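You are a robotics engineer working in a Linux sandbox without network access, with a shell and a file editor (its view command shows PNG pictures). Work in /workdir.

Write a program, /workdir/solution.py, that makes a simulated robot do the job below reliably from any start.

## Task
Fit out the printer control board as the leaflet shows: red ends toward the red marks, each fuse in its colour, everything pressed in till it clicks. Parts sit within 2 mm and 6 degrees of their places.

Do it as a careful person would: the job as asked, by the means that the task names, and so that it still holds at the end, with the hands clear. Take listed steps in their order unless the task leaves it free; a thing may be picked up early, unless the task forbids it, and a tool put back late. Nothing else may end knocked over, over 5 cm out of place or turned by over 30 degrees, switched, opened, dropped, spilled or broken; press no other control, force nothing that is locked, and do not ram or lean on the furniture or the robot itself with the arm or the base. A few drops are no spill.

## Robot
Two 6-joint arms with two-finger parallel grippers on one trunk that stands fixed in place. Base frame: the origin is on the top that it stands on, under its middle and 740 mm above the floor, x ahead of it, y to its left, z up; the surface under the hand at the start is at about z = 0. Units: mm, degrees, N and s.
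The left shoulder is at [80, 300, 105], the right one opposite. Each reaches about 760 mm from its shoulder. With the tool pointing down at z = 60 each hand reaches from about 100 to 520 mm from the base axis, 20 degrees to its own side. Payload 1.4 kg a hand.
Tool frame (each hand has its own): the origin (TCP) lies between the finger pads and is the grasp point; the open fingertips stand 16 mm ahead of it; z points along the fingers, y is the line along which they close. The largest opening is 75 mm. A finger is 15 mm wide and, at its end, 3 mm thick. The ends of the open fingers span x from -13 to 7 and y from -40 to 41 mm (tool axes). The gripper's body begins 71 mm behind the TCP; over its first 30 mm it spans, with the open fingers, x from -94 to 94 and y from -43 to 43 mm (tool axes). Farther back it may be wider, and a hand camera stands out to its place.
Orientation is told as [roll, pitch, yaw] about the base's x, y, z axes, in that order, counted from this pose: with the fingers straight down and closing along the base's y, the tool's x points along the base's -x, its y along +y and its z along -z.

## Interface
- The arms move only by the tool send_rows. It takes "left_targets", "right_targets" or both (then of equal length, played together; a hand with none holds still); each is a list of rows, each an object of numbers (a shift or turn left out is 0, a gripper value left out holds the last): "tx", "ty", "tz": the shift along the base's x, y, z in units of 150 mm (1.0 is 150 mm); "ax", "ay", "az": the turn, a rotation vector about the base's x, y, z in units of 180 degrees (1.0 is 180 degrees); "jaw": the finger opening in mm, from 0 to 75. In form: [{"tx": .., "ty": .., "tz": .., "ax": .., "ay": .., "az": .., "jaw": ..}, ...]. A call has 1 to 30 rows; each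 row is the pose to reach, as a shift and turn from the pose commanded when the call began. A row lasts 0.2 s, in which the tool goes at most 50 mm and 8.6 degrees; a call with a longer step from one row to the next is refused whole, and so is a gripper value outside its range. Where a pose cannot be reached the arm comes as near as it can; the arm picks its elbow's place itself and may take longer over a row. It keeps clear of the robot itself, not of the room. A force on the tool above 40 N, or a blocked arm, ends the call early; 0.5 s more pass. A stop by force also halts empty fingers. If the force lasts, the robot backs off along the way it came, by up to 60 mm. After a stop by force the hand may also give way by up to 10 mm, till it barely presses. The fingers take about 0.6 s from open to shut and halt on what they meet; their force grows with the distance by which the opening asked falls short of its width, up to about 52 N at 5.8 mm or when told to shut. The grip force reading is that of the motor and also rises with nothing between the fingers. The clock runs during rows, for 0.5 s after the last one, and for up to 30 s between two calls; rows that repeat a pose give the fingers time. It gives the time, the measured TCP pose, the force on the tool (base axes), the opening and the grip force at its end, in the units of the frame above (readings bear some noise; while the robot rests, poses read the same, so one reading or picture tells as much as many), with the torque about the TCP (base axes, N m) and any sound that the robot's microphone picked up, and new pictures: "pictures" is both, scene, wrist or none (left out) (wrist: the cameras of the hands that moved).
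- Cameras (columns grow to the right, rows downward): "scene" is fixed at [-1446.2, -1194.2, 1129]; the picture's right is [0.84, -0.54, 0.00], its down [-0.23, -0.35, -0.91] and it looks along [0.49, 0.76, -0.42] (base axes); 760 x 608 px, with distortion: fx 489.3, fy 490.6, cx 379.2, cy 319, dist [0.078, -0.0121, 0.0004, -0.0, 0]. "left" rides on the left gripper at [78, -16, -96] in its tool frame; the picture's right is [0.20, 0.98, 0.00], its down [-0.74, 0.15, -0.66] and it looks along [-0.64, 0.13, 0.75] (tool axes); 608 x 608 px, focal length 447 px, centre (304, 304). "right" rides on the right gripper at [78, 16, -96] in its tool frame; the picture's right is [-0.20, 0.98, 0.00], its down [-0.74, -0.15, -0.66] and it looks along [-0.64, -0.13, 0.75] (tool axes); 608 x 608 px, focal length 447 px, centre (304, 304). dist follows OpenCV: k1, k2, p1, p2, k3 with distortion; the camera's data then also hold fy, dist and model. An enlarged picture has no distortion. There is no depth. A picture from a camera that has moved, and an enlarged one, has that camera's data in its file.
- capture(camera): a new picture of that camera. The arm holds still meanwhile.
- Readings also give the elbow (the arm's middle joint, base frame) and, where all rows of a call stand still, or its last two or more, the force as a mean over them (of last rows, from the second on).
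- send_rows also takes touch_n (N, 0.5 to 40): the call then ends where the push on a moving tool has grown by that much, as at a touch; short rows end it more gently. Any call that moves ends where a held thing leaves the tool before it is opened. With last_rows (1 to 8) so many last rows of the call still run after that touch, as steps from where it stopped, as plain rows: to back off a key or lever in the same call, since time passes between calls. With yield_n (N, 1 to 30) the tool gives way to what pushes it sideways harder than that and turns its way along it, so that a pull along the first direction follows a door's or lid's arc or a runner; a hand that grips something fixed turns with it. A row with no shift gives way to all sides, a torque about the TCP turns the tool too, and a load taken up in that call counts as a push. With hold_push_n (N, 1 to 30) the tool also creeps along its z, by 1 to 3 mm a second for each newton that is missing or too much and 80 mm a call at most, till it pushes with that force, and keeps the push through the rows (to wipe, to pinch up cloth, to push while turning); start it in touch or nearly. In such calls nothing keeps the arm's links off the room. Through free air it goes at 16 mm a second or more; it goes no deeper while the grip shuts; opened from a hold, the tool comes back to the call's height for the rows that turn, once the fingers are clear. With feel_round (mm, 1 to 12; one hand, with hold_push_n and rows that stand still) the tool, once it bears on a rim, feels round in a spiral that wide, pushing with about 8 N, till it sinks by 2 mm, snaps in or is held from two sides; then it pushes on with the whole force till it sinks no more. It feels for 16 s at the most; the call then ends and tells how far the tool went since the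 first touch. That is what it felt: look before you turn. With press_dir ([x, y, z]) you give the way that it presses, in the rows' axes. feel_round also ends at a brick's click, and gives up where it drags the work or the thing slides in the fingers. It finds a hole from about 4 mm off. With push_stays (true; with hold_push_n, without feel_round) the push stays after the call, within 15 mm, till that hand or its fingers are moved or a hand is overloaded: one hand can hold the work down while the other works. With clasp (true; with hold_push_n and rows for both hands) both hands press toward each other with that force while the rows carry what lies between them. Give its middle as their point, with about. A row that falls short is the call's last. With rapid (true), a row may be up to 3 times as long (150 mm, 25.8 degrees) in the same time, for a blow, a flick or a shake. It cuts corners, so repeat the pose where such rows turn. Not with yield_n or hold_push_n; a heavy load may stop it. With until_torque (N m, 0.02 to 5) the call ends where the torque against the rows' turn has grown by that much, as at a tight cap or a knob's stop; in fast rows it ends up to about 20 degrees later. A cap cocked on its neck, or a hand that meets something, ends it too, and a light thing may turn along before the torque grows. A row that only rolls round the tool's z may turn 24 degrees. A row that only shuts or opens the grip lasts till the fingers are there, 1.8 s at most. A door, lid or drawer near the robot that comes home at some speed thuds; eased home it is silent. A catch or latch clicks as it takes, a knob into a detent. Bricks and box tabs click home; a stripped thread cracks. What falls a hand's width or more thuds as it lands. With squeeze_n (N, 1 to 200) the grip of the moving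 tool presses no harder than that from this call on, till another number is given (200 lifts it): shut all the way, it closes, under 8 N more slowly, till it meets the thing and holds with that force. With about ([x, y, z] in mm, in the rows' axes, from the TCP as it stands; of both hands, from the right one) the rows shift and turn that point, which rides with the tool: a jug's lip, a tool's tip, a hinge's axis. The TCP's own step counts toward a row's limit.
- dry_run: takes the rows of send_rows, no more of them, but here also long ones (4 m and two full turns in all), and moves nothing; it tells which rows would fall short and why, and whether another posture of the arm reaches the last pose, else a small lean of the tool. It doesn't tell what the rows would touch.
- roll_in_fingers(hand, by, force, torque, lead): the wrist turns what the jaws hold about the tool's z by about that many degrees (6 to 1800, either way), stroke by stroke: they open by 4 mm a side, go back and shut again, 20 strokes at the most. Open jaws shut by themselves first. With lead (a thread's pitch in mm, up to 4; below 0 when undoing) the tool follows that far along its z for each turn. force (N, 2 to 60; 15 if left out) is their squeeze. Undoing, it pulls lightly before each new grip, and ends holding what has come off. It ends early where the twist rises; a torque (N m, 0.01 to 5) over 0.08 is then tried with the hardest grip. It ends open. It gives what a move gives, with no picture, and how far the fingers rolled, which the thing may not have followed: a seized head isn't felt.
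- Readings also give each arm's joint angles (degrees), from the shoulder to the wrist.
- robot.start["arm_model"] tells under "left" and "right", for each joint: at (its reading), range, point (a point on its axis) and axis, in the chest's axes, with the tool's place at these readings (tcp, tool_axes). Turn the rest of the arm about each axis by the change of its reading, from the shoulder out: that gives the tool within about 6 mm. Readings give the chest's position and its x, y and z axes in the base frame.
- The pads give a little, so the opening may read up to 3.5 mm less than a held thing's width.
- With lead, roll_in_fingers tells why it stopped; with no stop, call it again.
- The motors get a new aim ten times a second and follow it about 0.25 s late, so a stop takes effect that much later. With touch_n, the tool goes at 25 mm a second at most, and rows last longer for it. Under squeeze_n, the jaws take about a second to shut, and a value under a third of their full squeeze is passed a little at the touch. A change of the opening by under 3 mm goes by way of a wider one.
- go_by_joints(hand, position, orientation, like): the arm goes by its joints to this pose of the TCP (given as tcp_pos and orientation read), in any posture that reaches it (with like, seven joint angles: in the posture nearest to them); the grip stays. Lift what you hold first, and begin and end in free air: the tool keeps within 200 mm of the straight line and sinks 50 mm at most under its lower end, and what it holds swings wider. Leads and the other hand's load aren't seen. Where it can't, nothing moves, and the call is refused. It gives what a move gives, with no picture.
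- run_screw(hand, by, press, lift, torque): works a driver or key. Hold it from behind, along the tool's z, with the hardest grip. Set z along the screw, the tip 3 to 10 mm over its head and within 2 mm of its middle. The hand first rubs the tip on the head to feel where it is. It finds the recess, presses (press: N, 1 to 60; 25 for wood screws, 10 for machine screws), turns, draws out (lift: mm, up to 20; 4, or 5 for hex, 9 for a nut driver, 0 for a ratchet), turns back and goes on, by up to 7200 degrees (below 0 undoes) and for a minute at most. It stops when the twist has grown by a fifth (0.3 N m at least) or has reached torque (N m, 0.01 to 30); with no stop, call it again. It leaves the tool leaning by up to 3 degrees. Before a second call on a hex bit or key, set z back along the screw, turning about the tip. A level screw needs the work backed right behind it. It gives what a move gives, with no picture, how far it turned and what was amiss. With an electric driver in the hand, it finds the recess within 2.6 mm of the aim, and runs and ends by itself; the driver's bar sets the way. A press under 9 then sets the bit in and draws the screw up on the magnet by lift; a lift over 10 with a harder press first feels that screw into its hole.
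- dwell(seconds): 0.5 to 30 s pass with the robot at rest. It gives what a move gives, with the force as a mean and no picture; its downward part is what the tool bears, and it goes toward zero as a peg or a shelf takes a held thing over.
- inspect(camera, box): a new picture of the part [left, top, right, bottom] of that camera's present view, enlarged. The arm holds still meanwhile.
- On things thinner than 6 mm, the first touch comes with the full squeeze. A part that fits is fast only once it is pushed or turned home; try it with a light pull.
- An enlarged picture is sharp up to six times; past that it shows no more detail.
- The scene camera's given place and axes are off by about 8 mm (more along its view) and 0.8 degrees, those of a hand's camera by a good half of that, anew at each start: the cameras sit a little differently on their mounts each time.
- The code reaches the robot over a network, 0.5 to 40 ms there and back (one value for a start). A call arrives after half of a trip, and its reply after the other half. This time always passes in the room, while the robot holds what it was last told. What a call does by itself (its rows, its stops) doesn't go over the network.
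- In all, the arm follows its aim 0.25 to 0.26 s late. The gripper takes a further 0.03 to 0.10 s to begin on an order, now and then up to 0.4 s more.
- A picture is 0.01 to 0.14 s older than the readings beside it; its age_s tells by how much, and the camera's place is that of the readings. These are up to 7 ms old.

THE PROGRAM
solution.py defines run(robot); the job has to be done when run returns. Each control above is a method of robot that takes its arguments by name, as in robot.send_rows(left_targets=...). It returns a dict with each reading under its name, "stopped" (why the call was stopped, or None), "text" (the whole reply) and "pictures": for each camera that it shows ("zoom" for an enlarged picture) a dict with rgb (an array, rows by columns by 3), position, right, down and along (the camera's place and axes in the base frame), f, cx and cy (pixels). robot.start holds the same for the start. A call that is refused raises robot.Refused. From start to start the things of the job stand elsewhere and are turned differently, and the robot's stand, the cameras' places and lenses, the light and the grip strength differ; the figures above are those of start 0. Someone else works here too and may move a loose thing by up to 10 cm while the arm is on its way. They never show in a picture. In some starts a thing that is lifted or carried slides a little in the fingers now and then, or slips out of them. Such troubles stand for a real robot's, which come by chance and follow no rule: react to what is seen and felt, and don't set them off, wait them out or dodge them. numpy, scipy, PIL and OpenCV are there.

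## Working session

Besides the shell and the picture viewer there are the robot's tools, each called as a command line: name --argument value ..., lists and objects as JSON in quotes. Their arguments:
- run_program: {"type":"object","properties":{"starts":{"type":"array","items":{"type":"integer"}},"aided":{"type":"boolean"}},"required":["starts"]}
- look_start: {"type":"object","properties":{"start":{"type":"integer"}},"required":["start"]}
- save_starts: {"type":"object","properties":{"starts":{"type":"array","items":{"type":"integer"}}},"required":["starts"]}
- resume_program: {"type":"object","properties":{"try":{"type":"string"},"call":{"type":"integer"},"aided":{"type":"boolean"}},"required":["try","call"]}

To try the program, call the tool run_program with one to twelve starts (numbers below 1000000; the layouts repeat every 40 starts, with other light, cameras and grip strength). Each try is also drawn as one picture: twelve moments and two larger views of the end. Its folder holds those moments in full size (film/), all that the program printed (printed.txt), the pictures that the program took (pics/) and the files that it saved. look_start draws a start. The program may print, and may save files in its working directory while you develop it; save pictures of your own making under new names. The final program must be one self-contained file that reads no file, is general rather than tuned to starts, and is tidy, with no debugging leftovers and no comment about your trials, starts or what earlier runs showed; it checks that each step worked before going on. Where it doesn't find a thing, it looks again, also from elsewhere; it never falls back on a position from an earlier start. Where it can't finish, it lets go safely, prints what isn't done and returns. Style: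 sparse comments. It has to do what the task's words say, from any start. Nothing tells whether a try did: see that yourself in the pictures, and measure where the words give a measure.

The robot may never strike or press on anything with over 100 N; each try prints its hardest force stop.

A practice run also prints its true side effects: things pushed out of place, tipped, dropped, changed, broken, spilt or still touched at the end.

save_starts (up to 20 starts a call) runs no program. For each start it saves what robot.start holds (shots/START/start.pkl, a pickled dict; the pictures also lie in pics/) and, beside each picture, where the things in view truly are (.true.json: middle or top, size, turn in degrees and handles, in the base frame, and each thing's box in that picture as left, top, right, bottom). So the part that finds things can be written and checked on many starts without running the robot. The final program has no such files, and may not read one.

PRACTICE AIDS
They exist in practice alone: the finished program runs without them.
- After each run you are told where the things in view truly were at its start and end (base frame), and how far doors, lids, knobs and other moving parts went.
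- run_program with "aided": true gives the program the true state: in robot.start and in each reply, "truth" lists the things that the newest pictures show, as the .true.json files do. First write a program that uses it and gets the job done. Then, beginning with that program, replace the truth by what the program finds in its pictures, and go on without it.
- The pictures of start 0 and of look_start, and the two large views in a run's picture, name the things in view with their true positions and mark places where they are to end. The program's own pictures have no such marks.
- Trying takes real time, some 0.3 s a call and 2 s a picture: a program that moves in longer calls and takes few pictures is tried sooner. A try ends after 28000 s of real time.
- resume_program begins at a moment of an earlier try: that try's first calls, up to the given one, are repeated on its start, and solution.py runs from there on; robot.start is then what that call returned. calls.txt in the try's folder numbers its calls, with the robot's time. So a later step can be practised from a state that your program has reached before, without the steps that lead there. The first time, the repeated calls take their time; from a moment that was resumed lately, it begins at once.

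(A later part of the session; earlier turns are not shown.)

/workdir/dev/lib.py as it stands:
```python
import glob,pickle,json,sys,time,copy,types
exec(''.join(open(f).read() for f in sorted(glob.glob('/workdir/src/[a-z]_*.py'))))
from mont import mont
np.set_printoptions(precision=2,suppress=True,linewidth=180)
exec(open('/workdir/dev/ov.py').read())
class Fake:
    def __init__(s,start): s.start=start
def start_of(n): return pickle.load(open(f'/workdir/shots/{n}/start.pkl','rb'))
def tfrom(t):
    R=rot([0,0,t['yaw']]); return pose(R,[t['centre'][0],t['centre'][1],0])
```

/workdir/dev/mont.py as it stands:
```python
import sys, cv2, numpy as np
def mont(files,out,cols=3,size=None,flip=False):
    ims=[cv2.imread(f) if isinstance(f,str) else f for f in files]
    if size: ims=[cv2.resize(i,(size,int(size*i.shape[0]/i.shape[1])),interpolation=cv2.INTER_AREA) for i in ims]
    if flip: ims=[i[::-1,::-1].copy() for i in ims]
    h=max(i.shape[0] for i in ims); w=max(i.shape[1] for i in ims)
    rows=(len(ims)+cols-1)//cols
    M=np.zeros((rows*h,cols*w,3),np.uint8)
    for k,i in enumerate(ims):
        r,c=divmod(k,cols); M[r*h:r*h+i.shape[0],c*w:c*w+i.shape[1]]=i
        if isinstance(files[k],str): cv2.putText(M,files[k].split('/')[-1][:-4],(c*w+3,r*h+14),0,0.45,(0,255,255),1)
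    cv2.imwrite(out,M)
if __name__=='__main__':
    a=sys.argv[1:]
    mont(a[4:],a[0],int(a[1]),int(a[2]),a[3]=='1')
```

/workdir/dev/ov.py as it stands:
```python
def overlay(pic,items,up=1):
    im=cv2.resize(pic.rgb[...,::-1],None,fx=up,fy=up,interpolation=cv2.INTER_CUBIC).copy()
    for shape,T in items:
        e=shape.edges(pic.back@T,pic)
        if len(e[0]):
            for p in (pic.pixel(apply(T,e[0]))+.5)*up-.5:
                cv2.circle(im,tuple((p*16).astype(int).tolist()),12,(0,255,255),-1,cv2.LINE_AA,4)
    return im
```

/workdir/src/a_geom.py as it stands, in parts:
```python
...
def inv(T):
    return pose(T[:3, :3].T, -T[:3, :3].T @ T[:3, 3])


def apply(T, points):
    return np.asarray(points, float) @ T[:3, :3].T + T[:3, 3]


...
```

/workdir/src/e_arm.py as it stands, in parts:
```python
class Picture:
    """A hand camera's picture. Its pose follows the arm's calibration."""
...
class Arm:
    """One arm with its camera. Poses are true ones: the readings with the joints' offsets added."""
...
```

run_program --starts '[25,26,27,28,29,30,31,32,33,34,35,36]' --aided true

```text
start 25: the program ran to its end; ended at 64 s after 46 calls; force stops 0; side effects: none; picture: runs/025_start25/film.png
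truly, at the start (base frame, mm): control board middle [214.0, -45.0, 25.0], turned -177.0 degrees; stepper driver middle [517.0, 333.0, 11.0], turned -18.0 degrees; stepper driver middle [310.0, 401.0, 17.0], turned -40.0 degrees; terminal block middle [216.0, -344.0, 18.0], turned -115.0 degrees; terminal block middle [441.0, -56.0, 12.0], turned -126.0 degrees; wireless module middle [151.0, -180.0, 7.0], turned 148.0 degrees; fan bridge middle [381.0, -313.0, 25.0], turned -172.0 degrees; fuse tray middle [298.0, -285.0, 7.0], turned -90.0 degrees; driver tray middle [289.0, 293.0, 7.0], turned -94.0 degrees; control board leaflet middle [578.0, 86.0, 133.0], turned -91.0 degrees; label feeder middle [269.0, -710.0, 38.0], turned -90.0 degrees; shipping label middle [236.0, -710.0, 75.0], turned -90.0 degrees
truly, at the end (base frame, mm): control board middle [214.0, -45.0, 25.0], turned -177.0 degrees; stepper driver middle [310.0, 401.0, 17.0], turned -40.0 degrees; terminal block middle [216.0, -344.0, 18.0], turned -115.0 degrees; wireless module middle [151.0, -180.0, 7.0], turned 148.0 degrees; fan bridge middle [381.0, -313.0, 25.0], turned -172.0 degrees; driver tray middle [289.0, 293.0, 7.0], turned -94.0 degrees; fuse tray middle [298.0, -285.0, 7.0], turned -90.0 degrees; shipping label middle [236.0, -710.0, 75.0], turned -90.0 degrees; label feeder middle [269.0, -710.0, 38.0], turned -90.0 degrees; cable clip packet middle [98.0, -675.0, 13.0], turned -86.0 degrees; cloth tray middle [338.0, 725.0, 13.0], turned -90.0 degrees; printed pulley middle [-2.0, -680.0, 13.0], turned -90.0 degrees; green wiping cloth middle [56.0, 732.0, 23.0], its own corners [[17.0, 837.0, 2.0], [21.0, 749.0, 1.0], [121.0, 653.0, 1.0], [28.0, 778.0, 24.0]], 18% lying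 open; printed house middle [98.0, -770.0, 20.0], turned -96.0 degrees

start 26: the program ran to its end; ended at 63 s after 46 calls; force stops 0; side effects: none; picture: runs/025_start26/film.png
truly, at the start (base frame, mm): control board middle [435.0, 51.0, 25.0], turned -93.0 degrees; stepper driver middle [542.0, 527.0, 11.0], turned -101.0 degrees; stepper driver middle [335.0, 108.0, 11.0], turned 176.0 degrees; stepper driver middle [436.0, 388.0, 17.0], turned 84.0 degrees; blue fuse middle [427.0, -186.0, 8.0], turned 145.0 degrees; terminal block middle [421.0, -219.0, 18.0], turned -82.0 degrees; terminal block middle [271.0, -54.0, 7.0], turned 160.0 degrees; wireless module middle [364.0, -282.0, 13.0], turned 90.0 degrees; fan bridge middle [229.0, 19.0, 22.0], turned -169.0 degrees; driver tray middle [373.0, 343.0, 7.0], turned -82.0 degrees; fuse tray middle [348.0, -235.0, 7.0], turned -90.0 degrees; control board leaflet middle [635.0, 29.0, 133.0], turned -90.0 degrees; label feeder middle [319.0, -660.0, 38.0], turned -90.0 degrees; shipping label middle [286.0, -660.0, 75.0], turned -90.0 degrees; cable clip packet middle [148.0, -625.0, 13.0], turned -86.0 degrees
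truly, at the end (base frame, mm): control board middle [435.0, 51.0, 25.0], turned -93.0 degrees; stepper driver middle [542.0, 527.0, 11.0], turned -101.0 degrees; stepper driver middle [436.0, 388.0, 17.0], turned 84.0 degrees; terminal block middle [271.0, -54.0, 7.0], turned 160.0 degrees; wireless module middle [364.0, -282.0, 13.0], turned 90.0 degrees; fan bridge middle [229.0, 19.0, 22.0], turned -169.0 degrees; driver tray middle [373.0, 343.0, 7.0], turned -82.0 degrees; fuse tray middle [348.0, -235.0, 7.0], turned -90.0 degrees; shipping label middle [286.0, -660.0, 75.0], turned -90.0 degrees; cable clip packet middle [148.0, -625.0, 13.0], turned -86.0 degrees; label feeder middle [319.0, -660.0, 38.0], turned -90.0 degrees; printed pulley middle [48.0, -630.0, 13.0], turned -90.0 degrees; printed house middle [148.0, -720.0, 20.0], turned -96.0 degrees; printed cube middle [48.0, -720.0, 18.0], turned -82.0 degrees

start 27: the program ran to its end; ended at 62 s after 46 calls; force stops 0; side effects: none; picture: runs/025_start27/film.png
truly, at the start (base frame, mm): control board middle [344.0, 78.0, 25.0], turned 29.0 degrees; stepper driver middle [355.0, 264.0, 17.0], turned 1.0 degrees; stepper driver middle [493.0, 279.0, 11.0], turned 81.0 degrees; stepper driver middle [438.0, 310.0, 17.0], turned 73.0 degrees; red fuse middle [200.0, -336.0, 2.0], turned 58.0 degrees; blue fuse middle [509.0, -207.0, 2.0], turned 55.0 degrees; terminal block middle [318.0, -403.0, 12.0], turned 24.0 degrees; terminal block middle [254.0, -267.0, 18.0], turned 161.0 degrees; wireless module middle [257.0, -313.0, 13.0], turned -59.0 degrees; fan bridge middle [350.0, -233.0, 28.0], turned 89.0 degrees; driver tray middle [348.0, 355.0, 7.0],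 turned -90.0 degrees; fuse tray middle [348.0, -235.0, 7.0], turned -90.0 degrees; control board leaflet middle [628.0, 83.0, 133.0], turned -92.0 degrees; label feeder middle [319.0, -660.0, 38.0], turned -90.0 degrees; shipping label middle [286.0, -660.0, 75.0], turned -90.0 degrees; cable clip packet middle [148.0, -625.0, 13.0], turned -86.0 degrees
truly, at the end (base frame, mm): control board middle [344.0, 78.0, 25.0], turned 29.0 degrees; stepper driver middle [160.0, 398.0, 11.0], turned 159.0 degrees; stepper driver middle [287.0, 540.0, 11.0], turned 137.0 degrees; stepper driver middle [355.0, 264.0, 17.0], turned 1.0 degrees; stepper driver middle [493.0, 279.0, 11.0], turned 81.0 degrees; stepper driver middle [438.0, 310.0, 17.0], turned 73.0 degrees; red fuse middle [200.0, -336.0, 2.0], turned 58.0 degrees; blue fuse middle [509.0, -207.0, 2.0], turned 55.0 degrees; terminal block middle [318.0, -403.0, 12.0], turned 24.0 degrees; terminal block middle [254.0, -267.0, 18.0], turned 161.0 degrees; wireless module middle [257.0, -313.0, 13.0], turned -59.0 degrees; fan bridge middle [350.0, -233.0, 28.0], turned 89.0 degrees; driver tray middle [348.0, 355.0, 7.0], turned -90.0 degrees; fuse tray middle [348.0, -235.0, 7.0], turned -90.0 degrees; shipping label middle [286.0, -660.0, 75.0], turned -90.0 degrees; label feeder middle [319.0, -660.0, 38.0], turned -90.0 degrees

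start 28: the program ran to its end; ended at 62 s after 46 calls; force stops 0; side effects: none; picture: runs/025_start28/film.png
truly, at the start (base frame, mm): control board middle [371.0, 99.0, 25.0], turned -177.0 degrees; stepper driver middle [426.0, 271.0, 17.0], turned -68.0 degrees; stepper driver middle [410.0, 329.0, 17.0], turned -78.0 degrees; stepper driver middle [372.0, 316.0, 17.0], turned -83.0 degrees; stepper driver middle [420.0, 409.0, 17.0], turned 104.0 degrees; red fuse middle [468.0, -157.0, 2.0], turned 93.0 degrees; blue fuse middle [275.0, -413.0, 2.0], turned -87.0 degrees; terminal block middle [346.0, -365.0, 18.0], turned -119.0 degrees; terminal block middle [342.0, -247.0, 18.0], turned -108.0 degrees; fan bridge middle [313.0, -102.0, 25.0], turned 169.0 degrees; driver tray middle [350.0, 368.0, 7.0], turned -89.0 degrees; fuse tray middle [348.0, -235.0, 7.0], turned -90.0 degrees; control board leaflet middle [619.0, 144.0, 133.0], turned -86.0 degrees; label feeder middle [319.0, -660.0, 38.0], turned -90.0 degrees; shipping label middle [286.0, -660.0, 75.0], turned -90.0 degrees; cable clip packet middle [148.0, -625.0, 13.0], turned -86.0 degrees
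truly, at the end (base frame, mm): control board middle [371.0, 99.0, 25.0], turned -177.0 degrees; stepper driver middle [426.0, 271.0, 17.0], turned -68.0 degrees; stepper driver middle [410.0, 329.0, 17.0], turned -78.0 degrees; stepper driver middle [372.0, 316.0, 17.0], turned -83.0 degrees; stepper driver middle [420.0, 409.0, 17.0], turned 104.0 degrees; blue fuse middle [275.0, -413.0, 2.0], turned -87.0 degrees; terminal block middle [346.0, -365.0, 18.0], turned -119.0 degrees; fan bridge middle [313.0, -102.0, 25.0], turned 169.0 degrees; driver tray middle [350.0, 368.0, 7.0], turned -89.0 degrees; fuse tray middle [348.0, -235.0, 7.0], turned -90.0 degrees; shipping label middle [286.0, -660.0, 75.0], turned -90.0 degrees; cable clip packet middle [148.0, -625.0, 13.0], turned -86.0 degrees; label feeder middle [319.0, -660.0, 38.0], turned -90.0 degrees; printed pulley middle [48.0, -630.0, 13.0], turned -90.0 degrees; printed house middle [148.0, -720.0, 20.0], turned -96.0 degrees; printed cube middle [48.0, -720.0, 18.0], turned -82.0 degrees

start 29: the program ran to its end; ended at 63 s after 46 calls; force stops 0; side effects: none; picture: runs/025_start29/film.png
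truly, at the start (base frame, mm): control board middle [278.0, 24.0, 25.0], turned -168.0 degrees; stepper driver middle [502.0, 288.0, 11.0], turned 1.0 degrees; blue fuse middle [398.0, -421.0, 2.0], turned -166.0 degrees; wireless module middle [194.0, -412.0, 7.0], turned 174.0 degrees; fan bridge middle [420.0, -309.0, 25.0], turned 137.0 degrees; driver tray middle [348.0, 355.0, 7.0], turned -90.0 degrees; fuse tray middle [345.0, -217.0, 7.0], turned -91.0 degrees; control board leaflet middle [593.0, 49.0, 133.0], turned -92.0 degrees; label feeder middle [319.0, -660.0, 38.0], turned -90.0 degrees; shipping label middle [286.0, -660.0, 75.0], turned -90.0 degrees; cable clip packet middle [148.0, -625.0, 13.0], turned -86.0 degrees
truly, at the end (base frame, mm): control board middle [278.0, 24.0, 25.0], turned -168.0 degrees; stepper driver middle [222.0, 350.0, 11.0], turned 92.0 degrees; stepper driver middle [315.0, 454.0, 17.0], turned -105.0 degrees; blue fuse middle [398.0, -421.0, 2.0], turned -166.0 degrees; wireless module middle [194.0, -412.0, 7.0], turned 174.0 degrees; fan bridge middle [420.0, -309.0, 25.0], turned 137.0 degrees; driver tray middle [348.0, 355.0, 7.0], turned -90.0 degrees; fuse tray middle [345.0, -217.0, 7.0], turned -91.0 degrees; shipping label middle [286.0, -660.0, 75.0], turned -90.0 degrees; cable clip packet middle [148.0, -625.0, 13.0], turned -86.0 degrees; label feeder middle [319.0, -660.0, 38.0], turned -90.0 degrees; printed pulley middle [48.0, -630.0, 13.0], turned -90.0 degrees; printed house middle [148.0, -720.0, 20.0], turned -96.0 degrees; printed cube middle [48.0, -720.0, 18.0], turned -82.0 degrees

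start 30: the program ran to its end; ended at 64 s after 46 calls; force stops 0; side effects: none; picture: runs/025_start30/film.png
truly, at the start (base frame, mm): control board middle [250.0, 125.0, 25.0], turned -21.0 degrees; stepper driver middle [340.0, 308.0, 17.0], turned -124.0 degrees; stepper driver middle [470.0, 182.0, 11.0], turned -161.0 degrees; stepper driver middle [360.0, 365.0, 17.0], turned -35.0 degrees; terminal block middle [207.0, -14.0, 12.0], turned -130.0 degrees; terminal block middle [318.0, -213.0, 18.0], turned -9.0 degrees; wireless module middle [263.0, -393.0, 7.0], turned -27.0 degrees; fan bridge middle [460.0, -226.0, 25.0], turned -145.0 degrees; driver tray middle [348.0, 405.0, 7.0], turned -90.0 degrees; fuse tray middle [348.0, -185.0, 7.0], turned -90.0 degrees; control board leaflet middle [625.0, 136.0, 133.0], turned -89.0 degrees; label feeder middle [319.0, -610.0, 38.0], turned -90.0 degrees; shipping label middle [286.0, -610.0, 75.0], turned -90.0 degrees; cable clip packet middle [148.0, -575.0, 13.0], turned -86.0 degrees
truly, at the end (base frame, mm): control board middle [250.0, 125.0, 25.0], turned -21.0 degrees; stepper driver middle [215.0, 521.0, 11.0], turned 152.0 degrees; stepper driver middle [295.0, 506.0, 17.0], turned 158.0 degrees; stepper driver middle [340.0, 308.0, 17.0], turned -124.0 degrees; stepper driver middle [470.0, 182.0, 11.0], turned -161.0 degrees; stepper driver middle [360.0, 365.0, 17.0], turned -35.0 degrees; wireless module middle [263.0, -393.0, 7.0], turned -27.0 degrees; fan bridge middle [460.0, -226.0, 25.0], turned -145.0 degrees; driver tray middle [348.0, 405.0, 7.0], turned -90.0 degrees; shipping label middle [286.0, -610.0, 75.0], turned -90.0 degrees; cable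 clip packet middle [148.0, -575.0, 13.0], turned -86.0 degrees; label feeder middle [319.0, -610.0, 38.0], turned -90.0 degrees; fuse tray middle [348.0, -185.0, 7.0], turned -90.0 degrees; printed pulley middle [48.0, -580.0, 13.0], turned -90.0 degrees; printed house middle [148.0, -670.0, 20.0], turned -96.0 degrees; printed cube middle [48.0, -670.0, 18.0], turned -82.0 degrees

start 31: the program ran to its end; ended at 63 s after 46 calls; force stops 0; side effects: none; picture: runs/025_start31/film.png
truly, at the start (base frame, mm): control board middle [233.0, 57.0, 25.0], turned -142.0 degrees; stepper driver middle [417.0, 241.0, 17.0], turned -48.0 degrees; stepper driver middle [416.0, 421.0, 17.0], turned -73.0 degrees; stepper driver middle [354.0, 302.0, 17.0], turned -133.0 degrees; terminal block middle [165.0, -83.0, 12.0], turned 30.0 degrees; terminal block middle [356.0, -138.0, 18.0], turned -91.0 degrees; fan bridge middle [471.0, -197.0, 25.0], turned 4.0 degrees; fuse tray middle [345.0, -227.0, 7.0], turned -89.0 degrees; driver tray middle [356.0, 370.0, 7.0], turned -93.0 degrees; control board leaflet middle [618.0, 72.0, 133.0], turned -93.0 degrees; label feeder middle [319.0, -660.0, 38.0], turned -90.0 degrees; shipping label middle [286.0, -660.0, 75.0], turned -90.0 degrees; cable clip packet middle [148.0, -625.0, 13.0], turned -86.0 degrees
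truly, at the end (base frame, mm): control board middle [233.0, 57.0, 25.0], turned -142.0 degrees; stepper driver middle [279.0, 438.0, 17.0], turned 146.0 degrees; stepper driver middle [416.0, 421.0, 17.0], turned -73.0 degrees; stepper driver middle [354.0, 302.0, 17.0], turned -133.0 degrees; stepper driver middle [387.0, 520.0, 8.0], turned 88.0 degrees; terminal block middle [165.0, -83.0, 12.0], turned 30.0 degrees; terminal block middle [356.0, -138.0, 18.0], turned -91.0 degrees; fan bridge middle [471.0, -197.0, 25.0], turned 4.0 degrees; driver tray middle [356.0, 370.0, 7.0], turned -93.0 degrees; shipping label middle [286.0, -660.0, 75.0], turned -90.0 degrees; fuse tray middle [345.0, -227.0, 7.0], turned -89.0 degrees; cable clip packet middle [148.0, -625.0, 13.0], turned -86.0 degrees; label feeder middle [319.0, -660.0, 38.0], turned -90.0 degrees; printed pulley middle [48.0, -630.0, 13.0], turned -90.0 degrees; printed house middle [148.0, -720.0, 20.0], turned -96.0 degrees; printed cube middle [48.0, -720.0, 18.0], turned -82.0 degrees

start 32: the program ran to its end; ended at 62 s after 46 calls; force stops 0; side effects: none; picture: runs/025_start32/film.png
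truly, at the start (base frame, mm): control board middle [253.0, 199.0, 25.0], turned 13.0 degrees; stepper driver middle [442.0, 258.0, 11.0], turned 2.0 degrees; red fuse middle [406.0, 168.0, 2.0], turned -138.0 degrees; blue fuse middle [343.0, -316.0, 2.0], turned -41.0 degrees; terminal block middle [308.0, -103.0, 18.0], turned -137.0 degrees; terminal block middle [344.0, -135.0, 18.0], turned -37.0 degrees; wireless module middle [288.0, -351.0, 7.0], turned 22.0 degrees; fan bridge middle [429.0, -99.0, 25.0], turned 105.0 degrees; control board leaflet middle [593.0, 254.0, 133.0], turned -96.0 degrees; driver tray middle [348.0, 455.0, 7.0], turned -90.0 degrees; fuse tray middle [326.0, -70.0, 7.0], turned -94.0 degrees; label feeder middle [319.0, -560.0, 38.0], turned -90.0 degrees; shipping label middle [286.0, -560.0, 75.0], turned -90.0 degrees; cable clip packet middle [148.0, -525.0, 13.0], turned -86.0 degrees; printed house middle [148.0, -620.0, 20.0], turned -96.0 degrees; printed pulley middle [48.0, -530.0, 13.0], turned -90.0 degrees
truly, at the end (base frame, mm): control board middle [253.0, 199.0, 25.0], turned 13.0 degrees; stepper driver middle [283.0, 542.0, 17.0], turned 18.0 degrees; stepper driver middle [398.0, 587.0, 17.0], turned 180.0 degrees; stepper driver middle [256.0, 349.0, 17.0], turned 112.0 degrees; stepper driver middle [328.0, 447.0, 17.0], turned -23.0 degrees; terminal block middle [308.0, -103.0, 18.0], turned -137.0 degrees; terminal block middle [344.0, -135.0, 18.0], turned -37.0 degrees; wireless module middle [288.0, -351.0, 7.0], turned 22.0 degrees; fan bridge middle [429.0, -99.0, 25.0], turned 105.0 degrees; shipping label middle [286.0, -560.0, 75.0], turned -90.0 degrees; cable clip packet middle [148.0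, -525.0, 13.0], turned -86.0 degrees; driver tray middle [348.0, 455.0, 7.0], turned -90.0 degrees; label feeder middle [319.0, -560.0, 38.0], turned -90.0 degrees; printed pulley middle [48.0, -530.0, 13.0], turned -90.0 degrees; printed house middle [148.0, -620.0, 20.0], turned -96.0 degrees; printed cube middle [48.0, -620.0, 18.0], turned -82.0 degrees
truly, parts that move: white carton left top flap turns from 90 (shut) to 0 (open) degrees: 0 at the start, 0 to 0 on the way, 0 at the end

start 33: the program ran to its end; ended at 63 s after 46 calls; force stops 0; side effects: none; picture: runs/025_start33/film.png
truly, at the start (base frame, mm): control board middle [333.0, 52.0, 25.0], turned -89.0 degrees; stepper driver middle [330.0, 394.0, 17.0], turned -169.0 degrees; stepper driver middle [430.0, 26.0, 11.0], turned -105.0 degrees; stepper driver middle [451.0, 187.0, 11.0], turned -172.0 degrees; stepper driver middle [237.0, 94.0, 11.0], turned 89.0 degrees; red fuse middle [434.0, -95.0, 12.0], turned 90.0 degrees; terminal block middle [280.0, -208.0, 18.0], turned 167.0 degrees; terminal block middle [155.0, -221.0, 12.0], turned -21.0 degrees; wireless module middle [209.0, -75.0, 7.0], turned 35.0 degrees; fan bridge middle [450.0, -313.0, 25.0], turned 155.0 degrees; fuse tray middle [360.0, -232.0, 7.0], turned -90.0 degrees; driver tray middle [340.0, 388.0, 7.0], turned -85.0 degrees; control board leaflet middle [618.0, 60.0, 133.0], turned -90.0 degrees; label feeder middle [319.0, -660.0, 38.0], turned -90.0 degrees; shipping label middle [286.0, -660.0, 75.0], turned -90.0 degrees; cable clip packet middle [148.0, -625.0, 13.0], turned -86.0 degrees
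truly, at the end (base frame, mm): control board middle [333.0, 52.0, 25.0], turned -89.0 degrees; stepper driver middle [330.0, 394.0, 17.0], turned -169.0 degrees; stepper driver middle [430.0, 26.0, 11.0], turned -105.0 degrees; stepper driver middle [451.0, 187.0, 11.0], turned -172.0 degrees; stepper driver middle [237.0, 94.0, 11.0], turned 89.0 degrees; stepper driver middle [243.0, 441.0, 17.0], turned -18.0 degrees; red fuse middle [434.0, -95.0, 12.0], turned 90.0 degrees; blue fuse middle [223.0, -412.0, 2.0], turned -40.0 degrees; terminal block middle [280.0, -208.0, 18.0], turned 167.0 degrees; terminal block middle [155.0, -221.0, 12.0], turned -21.0 degrees; wireless module middle [209.0, -75.0, 7.0], turned 35.0 degrees; fan bridge middle [450.0, -313.0, 25.0], turned 155.0 degrees; driver tray middle [340.0, 388.0, 7.0], turned -85.0 degrees; fuse tray middle [360.0, -232.0, 7.0], turned -90.0 degrees; shipping label middle [286.0, -660.0, 75.0], turned -90.0 degrees; label feeder middle [319.0, -660.0, 38.0], turned -90.0 degrees

start 34: the program ran to its end; ended at 62 s after 46 calls; force stops 0; side effects: none; picture: runs/025_start34/film.png
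truly, at the start (base frame, mm): control board middle [222.0, 145.0, 25.0], turned -7.0 degrees; stepper driver middle [576.0, 357.0, 11.0], turned -10.0 degrees; stepper driver middle [398.0, 222.0, 11.0], turned 2.0 degrees; stepper driver middle [386.0, 146.0, 11.0], turned 166.0 degrees; terminal block middle [376.0, 70.0, 12.0], turned -123.0 degrees; terminal block middle [152.0, -10.0, 12.0], turned -135.0 degrees; wireless module middle [79.0, -40.0, 7.0], turned -150.0 degrees; fan bridge middle [415.0, -202.0, 25.0], turned -152.0 degrees; fuse tray middle [298.0, -185.0, 7.0], turned -90.0 degrees; driver tray middle [268.0, 456.0, 7.0], turned -97.0 degrees; control board leaflet middle [568.0, 110.0, 133.0], turned -90.0 degrees; label feeder middle [269.0, -610.0, 38.0], turned -90.0 degrees; shipping label middle [236.0, -610.0, 75.0], turned -90.0 degrees; cable clip packet middle [98.0, -575.0, 13.0], turned -86.0 degrees
truly, at the end (base frame, mm): control board middle [222.0, 145.0, 25.0], turned -7.0 degrees; stepper driver middle [576.0, 357.0, 11.0], turned -10.0 degrees; stepper driver middle [182.0, 473.0, 17.0], turned 154.0 degrees; stepper driver middle [269.0, 391.0, 17.0], turned -45.0 degrees; terminal block middle [376.0, 70.0, 12.0], turned -123.0 degrees; terminal block middle [152.0, -10.0, 12.0], turned -135.0 degrees; wireless module middle [79.0, -40.0, 7.0], turned -150.0 degrees; fan bridge middle [415.0, -202.0, 25.0], turned -152.0 degrees; driver tray middle [268.0, 456.0, 7.0], turned -97.0 degrees; shipping label middle [236.0, -610.0, 75.0], turned -90.0 degrees; label feeder middle [269.0, -610.0, 38.0], turned -90.0 degrees; cable clip packet middle [98.0, -575.0, 13.0], turned -86.0 degrees; fuse tray middle [298.0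, -185.0, 7.0], turned -90.0 degrees; printed pulley middle [-2.0, -580.0, 13.0], turned -90.0 degrees; printed house middle [98.0, -670.0, 20.0], turned -96.0 degrees; printed cube middle [-2.0, -670.0, 18.0], turned -82.0 degrees
truly, parts that move: white carton left top flap turns from 90 (shut) to 0 (open) degrees: 0 at the start, 0 to 0 on the way, 0 at the end

start 35: the program ran to its end; ended at 63 s after 46 calls; force stops 0; side effects: none; picture: runs/025_start35/film.png
truly, at the start (base frame, mm): control board middle [342.0, 134.0, 25.0], turned -179.0 degrees; stepper driver middle [490.0, 228.0, 11.0], turned 65.0 degrees; stepper driver middle [346.0, 322.0, 17.0], turned 108.0 degrees; stepper driver middle [437.0, 330.0, 17.0], turned -23.0 degrees; stepper driver middle [195.0, 228.0, 11.0], turned 5.0 degrees; terminal block middle [443.0, 26.0, 12.0], turned 113.0 degrees; wireless module middle [359.0, -356.0, 7.0], turned -34.0 degrees; fan bridge middle [247.0, -333.0, 22.0], turned 126.0 degrees; driver tray middle [363.0, 420.0, 7.0], turned -95.0 degrees; fuse tray middle [372.0, -163.0, 7.0], turned -97.0 degrees; control board leaflet middle [627.0, 89.0, 133.0], turned -89.0 degrees; label feeder middle [319.0, -610.0, 38.0], turned -90.0 degrees; shipping label middle [286.0, -610.0, 75.0], turned -90.0 degrees; cable clip packet middle [148.0, -575.0, 13.0], turned -86.0 degrees
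truly, at the end (base frame, mm): control board middle [342.0, 134.0, 25.0], turned -179.0 degrees; stepper driver middle [346.0, 322.0, 17.0], turned 108.0 degrees; stepper driver middle [195.0, 228.0, 11.0], turned 5.0 degrees; terminal block middle [461.0, -124.0, 18.0], turned 57.0 degrees; wireless module middle [359.0, -356.0, 7.0], turned -34.0 degrees; fan bridge middle [247.0, -333.0, 22.0], turned 126.0 degrees; driver tray middle [363.0, 420.0, 7.0], turned -95.0 degrees; shipping label middle [286.0, -610.0, 75.0], turned -90.0 degrees; cable clip packet middle [148.0, -575.0, 13.0], turned -86.0 degrees; label feeder middle [319.0, -610.0, 38.0], turned -90.0 degrees; printed pulley middle [48.0, -580.0, 13.0], turned -90.0 degrees; printed house middle [148.0, -670.0, 20.0], turned -96.0 degrees; fuse tray middle [372.0, -163.0, 7.0], turned -97.0 degrees; printed cube middle [48.0, -670.0, 18.0], turned -82.0 degrees
truly, parts that move: white carton left top flap turns from 90 (shut) to 0 (open) degrees: 0 at the start, 0 to 0 on the way, 0 at the end; white carton left wall turns from 90 (shut) to 0 (open) degrees: 2 at the start, 2 to 2 on the way, 2 at the end; white carton left bottom flap turns from 90 (shut) to 0 (open) degrees: 0 at the start, 0 to 0 on the way, 0 at the end

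start 36: the program ran to its end; ended at 63 s after 46 calls; force stops 0; side effects: none; picture: runs/025_start36/film.png
truly, at the start (base frame, mm): control board middle [411.0, 65.0, 25.0], turned -115.0 degrees; stepper driver middle [380.0, 426.0, 17.0], turned -131.0 degrees; stepper driver middle [444.0, 401.0, 17.0], turned -16.0 degrees; stepper driver middle [443.0, 275.0, 18.0], turned 135.0 degrees; terminal block middle [482.0, -133.0, 12.0], turned 162.0 degrees; wireless module middle [392.0, -355.0, 14.0], turned 41.0 degrees; fan bridge middle [443.0, -234.0, 25.0], turned -154.0 degrees; driver tray middle [348.0, 355.0, 7.0], turned -90.0 degrees; fuse tray middle [326.0, -232.0, 7.0], turned -85.0 degrees; control board leaflet middle [618.0, 60.0, 133.0], turned -90.0 degrees; label feeder middle [319.0, -660.0, 38.0], turned -90.0 degrees; shipping label middle [286.0, -660.0, 75.0], turned -90.0 degrees; cable clip packet middle [148.0, -625.0, 13.0], turned -86.0 degrees
truly, at the end (base frame, mm): control board middle [411.0, 65.0, 25.0], turned -115.0 degrees; stepper driver middle [396.0, 508.0, 8.0], turned 99.0 degrees; stepper driver middle [299.0, 471.0, 17.0], turned -105.0 degrees; stepper driver middle [380.0, 426.0, 17.0], turned -131.0 degrees; wireless module middle [392.0, -355.0, 14.0], turned 41.0 degrees; fan bridge middle [443.0, -234.0, 25.0], turned -154.0 degrees; driver tray middle [348.0, 355.0, 7.0], turned -90.0 degrees; fuse tray middle [326.0, -232.0, 7.0], turned -85.0 degrees; shipping label middle [286.0, -660.0, 75.0], turned -90.0 degrees; cable clip packet middle [148.0, -625.0, 13.0], turned -86.0 degrees; label feeder middle [319.0, -660.0, 38.0], turned -90.0 degrees; printed pulley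 middle [48.0, -630.0, 13.0], turned -90.0 degrees; printed house middle [148.0, -720.0, 20.0], turned -96.0 degrees; printed cube middle [48.0, -720.0, 18.0], turned -82.0 degrees
```

run_program --starts '[37,38,39]' --aided true

```text
start 37: the program ran to its end; ended at 62 s after 46 calls; force stops 0; side effects: none; picture: runs/026_start37/film.png
truly, at the start (base frame, mm): control board middle [367.0, 63.0, 25.0], turned 168.0 degrees; stepper driver middle [408.0, 291.0, 17.0], turned -13.0 degrees; terminal block middle [193.0, -83.0, 12.0], turned 120.0 degrees; terminal block middle [260.0, -314.0, 18.0], turned -33.0 degrees; wireless module middle [341.0, -129.0, 13.0], turned 172.0 degrees; fan bridge middle [453.0, -301.0, 25.0], turned -49.0 degrees; driver tray middle [348.0, 355.0, 7.0], turned -90.0 degrees; fuse tray middle [348.0, -235.0, 7.0], turned -90.0 degrees; control board leaflet middle [619.0, 38.0, 133.0], turned -89.0 degrees; label feeder middle [319.0, -660.0, 38.0], turned -90.0 degrees; shipping label middle [286.0, -660.0, 75.0], turned -90.0 degrees; cable clip packet middle [148.0, -625.0, 13.0], turned -86.0 degrees
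truly, at the end (base frame, mm): control board middle [367.0, 63.0, 25.0], turned 168.0 degrees; stepper driver middle [394.0, 486.0, 17.0], turned 171.0 degrees; stepper driver middle [225.0, 424.0, 13.0], turned 54.0 degrees; stepper driver middle [408.0, 291.0, 17.0], turned -13.0 degrees; terminal block middle [193.0, -83.0, 12.0], turned 120.0 degrees; terminal block middle [260.0, -314.0, 18.0], turned -33.0 degrees; wireless module middle [341.0, -129.0, 13.0], turned 172.0 degrees; fan bridge middle [453.0, -301.0, 25.0], turned -49.0 degrees; driver tray middle [348.0, 355.0, 7.0], turned -90.0 degrees; fuse tray middle [348.0, -235.0, 7.0], turned -90.0 degrees; shipping label middle [286.0, -660.0, 75.0], turned -90.0 degrees; cable clip packet middle [148.0, -625.0, 13.0], turned -86.0 degrees; label feeder middle [319.0, -660.0, 38.0], turned -90.0 degrees; printed pulley middle [48.0, -630.0, 13.0], turned -90.0 degrees; printed house middle [148.0, -720.0, 20.0], turned -96.0 degrees; printed cube middle [48.0, -720.0, 18.0], turned -82.0 degrees

start 38: the program ran to its end; ended at 64 s after 46 calls; force stops 0; side effects: none; picture: runs/026_start38/film.png
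truly, at the start (base frame, mm): control board middle [185.0, 53.0, 25.0], turned 9.0 degrees; stepper driver middle [557.0, 340.0, 11.0], turned 112.0 degrees; stepper driver middle [372.0, 322.0, 17.0], turned -88.0 degrees; stepper driver middle [417.0, 194.0, 11.0], turned 151.0 degrees; blue fuse middle [501.0, -247.0, 2.0], turned 91.0 degrees; fan bridge middle [468.0, -304.0, 25.0], turned -176.0 degrees; driver tray middle [348.0, 355.0, 7.0], turned -90.0 degrees; fuse tray middle [348.0, -235.0, 7.0], turned -90.0 degrees; control board leaflet middle [626.0, 29.0, 133.0], turned -89.0 degrees; label feeder middle [319.0, -660.0, 38.0], turned -90.0 degrees; shipping label middle [286.0, -660.0, 75.0], turned -90.0 degrees; cable clip packet middle [148.0, -625.0, 13.0], turned -86.0 degrees
truly, at the end (base frame, mm): control board middle [185.0, 53.0, 25.0], turned 9.0 degrees; stepper driver middle [557.0, 340.0, 11.0], turned 112.0 degrees; stepper driver middle [372.0, 322.0, 17.0], turned -88.0 degrees; fan bridge middle [468.0, -304.0, 25.0], turned -176.0 degrees; driver tray middle [348.0, 355.0, 7.0], turned -90.0 degrees; fuse tray middle [348.0, -235.0, 7.0], turned -90.0 degrees; shipping label middle [286.0, -660.0, 75.0], turned -90.0 degrees; cable clip packet middle [148.0, -625.0, 13.0], turned -86.0 degrees; label feeder middle [319.0, -660.0, 38.0], turned -90.0 degrees; printed pulley middle [48.0, -630.0, 13.0], turned -90.0 degrees; printed house middle [148.0, -720.0, 20.0], turned -96.0 degrees; printed cube middle [48.0, -720.0, 18.0], turned -82.0 degrees

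start 39: the program ran to its end; ended at 63 s after 46 calls; force stops 0; side effects: none; picture: runs/026_start39/film.png
truly, at the start (base frame, mm): control board middle [318.0, 159.0, 25.0], turned -93.0 degrees; stepper driver middle [204.0, 188.0, 11.0], turned -175.0 degrees; stepper driver middle [271.0, 557.0, 17.0], turned 117.0 degrees; red fuse middle [432.0, -140.0, 8.0], turned -178.0 degrees; blue fuse middle [486.0, -45.0, 2.0], turned 44.0 degrees; terminal block middle [381.0, -345.0, 12.0], turned -116.0 degrees; terminal block middle [177.0, 65.0, 12.0], turned 38.0 degrees; wireless module middle [541.0, -73.0, 7.0], turned -35.0 degrees; fan bridge middle [342.0, -87.0, 25.0], turned 94.0 degrees; fuse tray middle [335.0, -148.0, 7.0], turned -87.0 degrees; driver tray middle [333.0, 493.0, 7.0], turned -96.0 degrees; control board leaflet middle [622.0, 201.0, 133.0], turned -90.0 degrees; label feeder middle [319.0, -560.0, 38.0], turned -90.0 degrees; shipping label middle [286.0, -560.0, 75.0], turned -90.0 degrees; cable clip packet middle [148.0, -525.0, 13.0], turned -86.0 degrees; printed pulley middle [48.0, -530.0, 13.0], turned -90.0 degrees
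truly, at the end (base frame, mm): control board middle [318.0, 159.0, 25.0], turned -93.0 degrees; stepper driver middle [506.0, 580.0, 11.0], turned -157.0 degrees; stepper driver middle [423.0, 540.0, 17.0], turned 102.0 degrees; stepper driver middle [204.0, 188.0, 11.0], turned -175.0 degrees; stepper driver middle [271.0, 557.0, 17.0], turned 117.0 degrees; stepper driver middle [326.0, 529.0, 17.0], turned -97.0 degrees; red fuse middle [432.0, -140.0, 8.0], turned -178.0 degrees; blue fuse middle [486.0, -45.0, 2.0], turned 44.0 degrees; terminal block middle [381.0, -345.0, 12.0], turned -116.0 degrees; terminal block middle [177.0, 65.0, 12.0], turned 38.0 degrees; wireless module middle [541.0, -73.0, 7.0], turned -35.0 degrees; fan bridge middle [342.0, -87.0, 25.0], turned 94.0 degrees; shipping label middle [286.0, -560.0, 75.0], turned -90.0 degrees; cable clip packet middle [148.0, -525.0, 13.0], turned -86.0 degrees; driver tray middle [333.0, 493.0, 7.0], turned -96.0 degrees; label feeder middle [319.0, -560.0, 38.0], turned -90.0 degrees
```

```bash
cd /workdir/dev && cat >> lib.py <<'E'
KIND={'stepper driver':'driver','red fuse':'red fuse','blue fuse':'blue fuse','terminal block':'terminal','wireless module':'module','fan bridge':'bridge'}
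def survey_file(n): return sorted(glob.glob(f'/workdir/runs/02[2-6]_start{n}/survey.pkl'))[-1]
def truth(n):
    try: return json.load(open(f'/workdir/dev/truth/{n}.json'))
    except FileNotFoundError: pass
    out=[]
    for t in pickle.load(open(survey_file(n),'rb'))['truth']:
        if not any(o['name']==t['name'] and np.linalg.norm(np.subtract(o['centre'],t['centre']))<4 for o in out): out.append(t)
    json.dump(out,open(f'/workdir/dev/truth/{n}.json','w')); return out
def load_survey(n):
    d=pickle.load(open(survey_file(n),'rb')); s=d['start']
    A={h:Arm(Fake(s),h) for h in('left','right')}; pics=[]
    for h,q,o,p in d['pics']:
        a=A[h]; a.angles,a.opening=q,o; p['rgb']=cv2.imdecode(p['rgb'],1); pics.append(Picture(p,a))
    return A,pics
E
mkdir -p truth && python - <<'E'
from lib import *
import collections
for n in range(40):
    T=truth(n); P=[t for t in T if t['name'] in KIND]; c=collections.Counter(t['name'] for t in P)
    if len(P)!=11: print(n,'count',c)
    odd=[(t['name'],t['tilt'],t['foot_top_z']) for t in P if ('fuse' in t['name'] and not 84<=t['tilt']<=88) or ('fuse' not in t['name'] and t['tilt']>3)]
    near=[]
    big=[t for t in T if t['name'] in('control board','fan bridge','control board leaflet')]
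    for t in P:
        if t['name']=='fan bridge': continue
        for b in big:
            d=np.abs(apply(inv(tfrom(b)),t['centre'])[:2])-np.array(b['size'][:2])/2; d=np.linalg.norm(np.maximum(d,0))
            if d<32: near.append((t['name'].split()[0][:5],b['name'].split()[-1][:6],int(d)))
        for u in P:
            d=np.linalg.norm(np.subtract(t['centre'],u['centre'])[:2])
            if u is not t and u['name']!='fan bridge' and d<42 and id(t)<id(u): near.append((t['name'].split()[0][:5],u['name'].split()[0][:5],int(d)))
    print(n,' '.join('%s/%s'%(a.split()[0][:5],b) for a,b,c in odd),'|',' '.join('%s-%s:%d'%x for x in near))
E
```

```text
0  | 
1  | 
2  | 
3  | 
4 wirel/62 | 
5  | 
6  | 
7  | 
8  | 
9 stepp/91 | 
10  | 
11  | 
12  | 
13  | 
14 stepp/102 stepp/91 | 
15 termi/90 | stepp-board:26 stepp-board:26 blue-board:30
16  | 
17 wirel/8 | termi-leafle:27
18  | 
19  | 
20  | red-stepp:41
21 stepp/91 | 
22 red/0 | 
23 termi/90 | stepp-board:30 termi-red:31
24 blue/89 | 
25 stepp/4 | 
26 termi/90 | termi-blue:33
27  | 
28  | stepp-stepp:40
29  | stepp-leafle:25
30  | 
31 stepp/91 blue/110 | 
32  | 
33 red/54 | 
34  | blue-leafle:23
35  | 
36 stepp/91 | 
37 stepp/9 red/33 | 
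38 stepp/91 | 
39  | 
```

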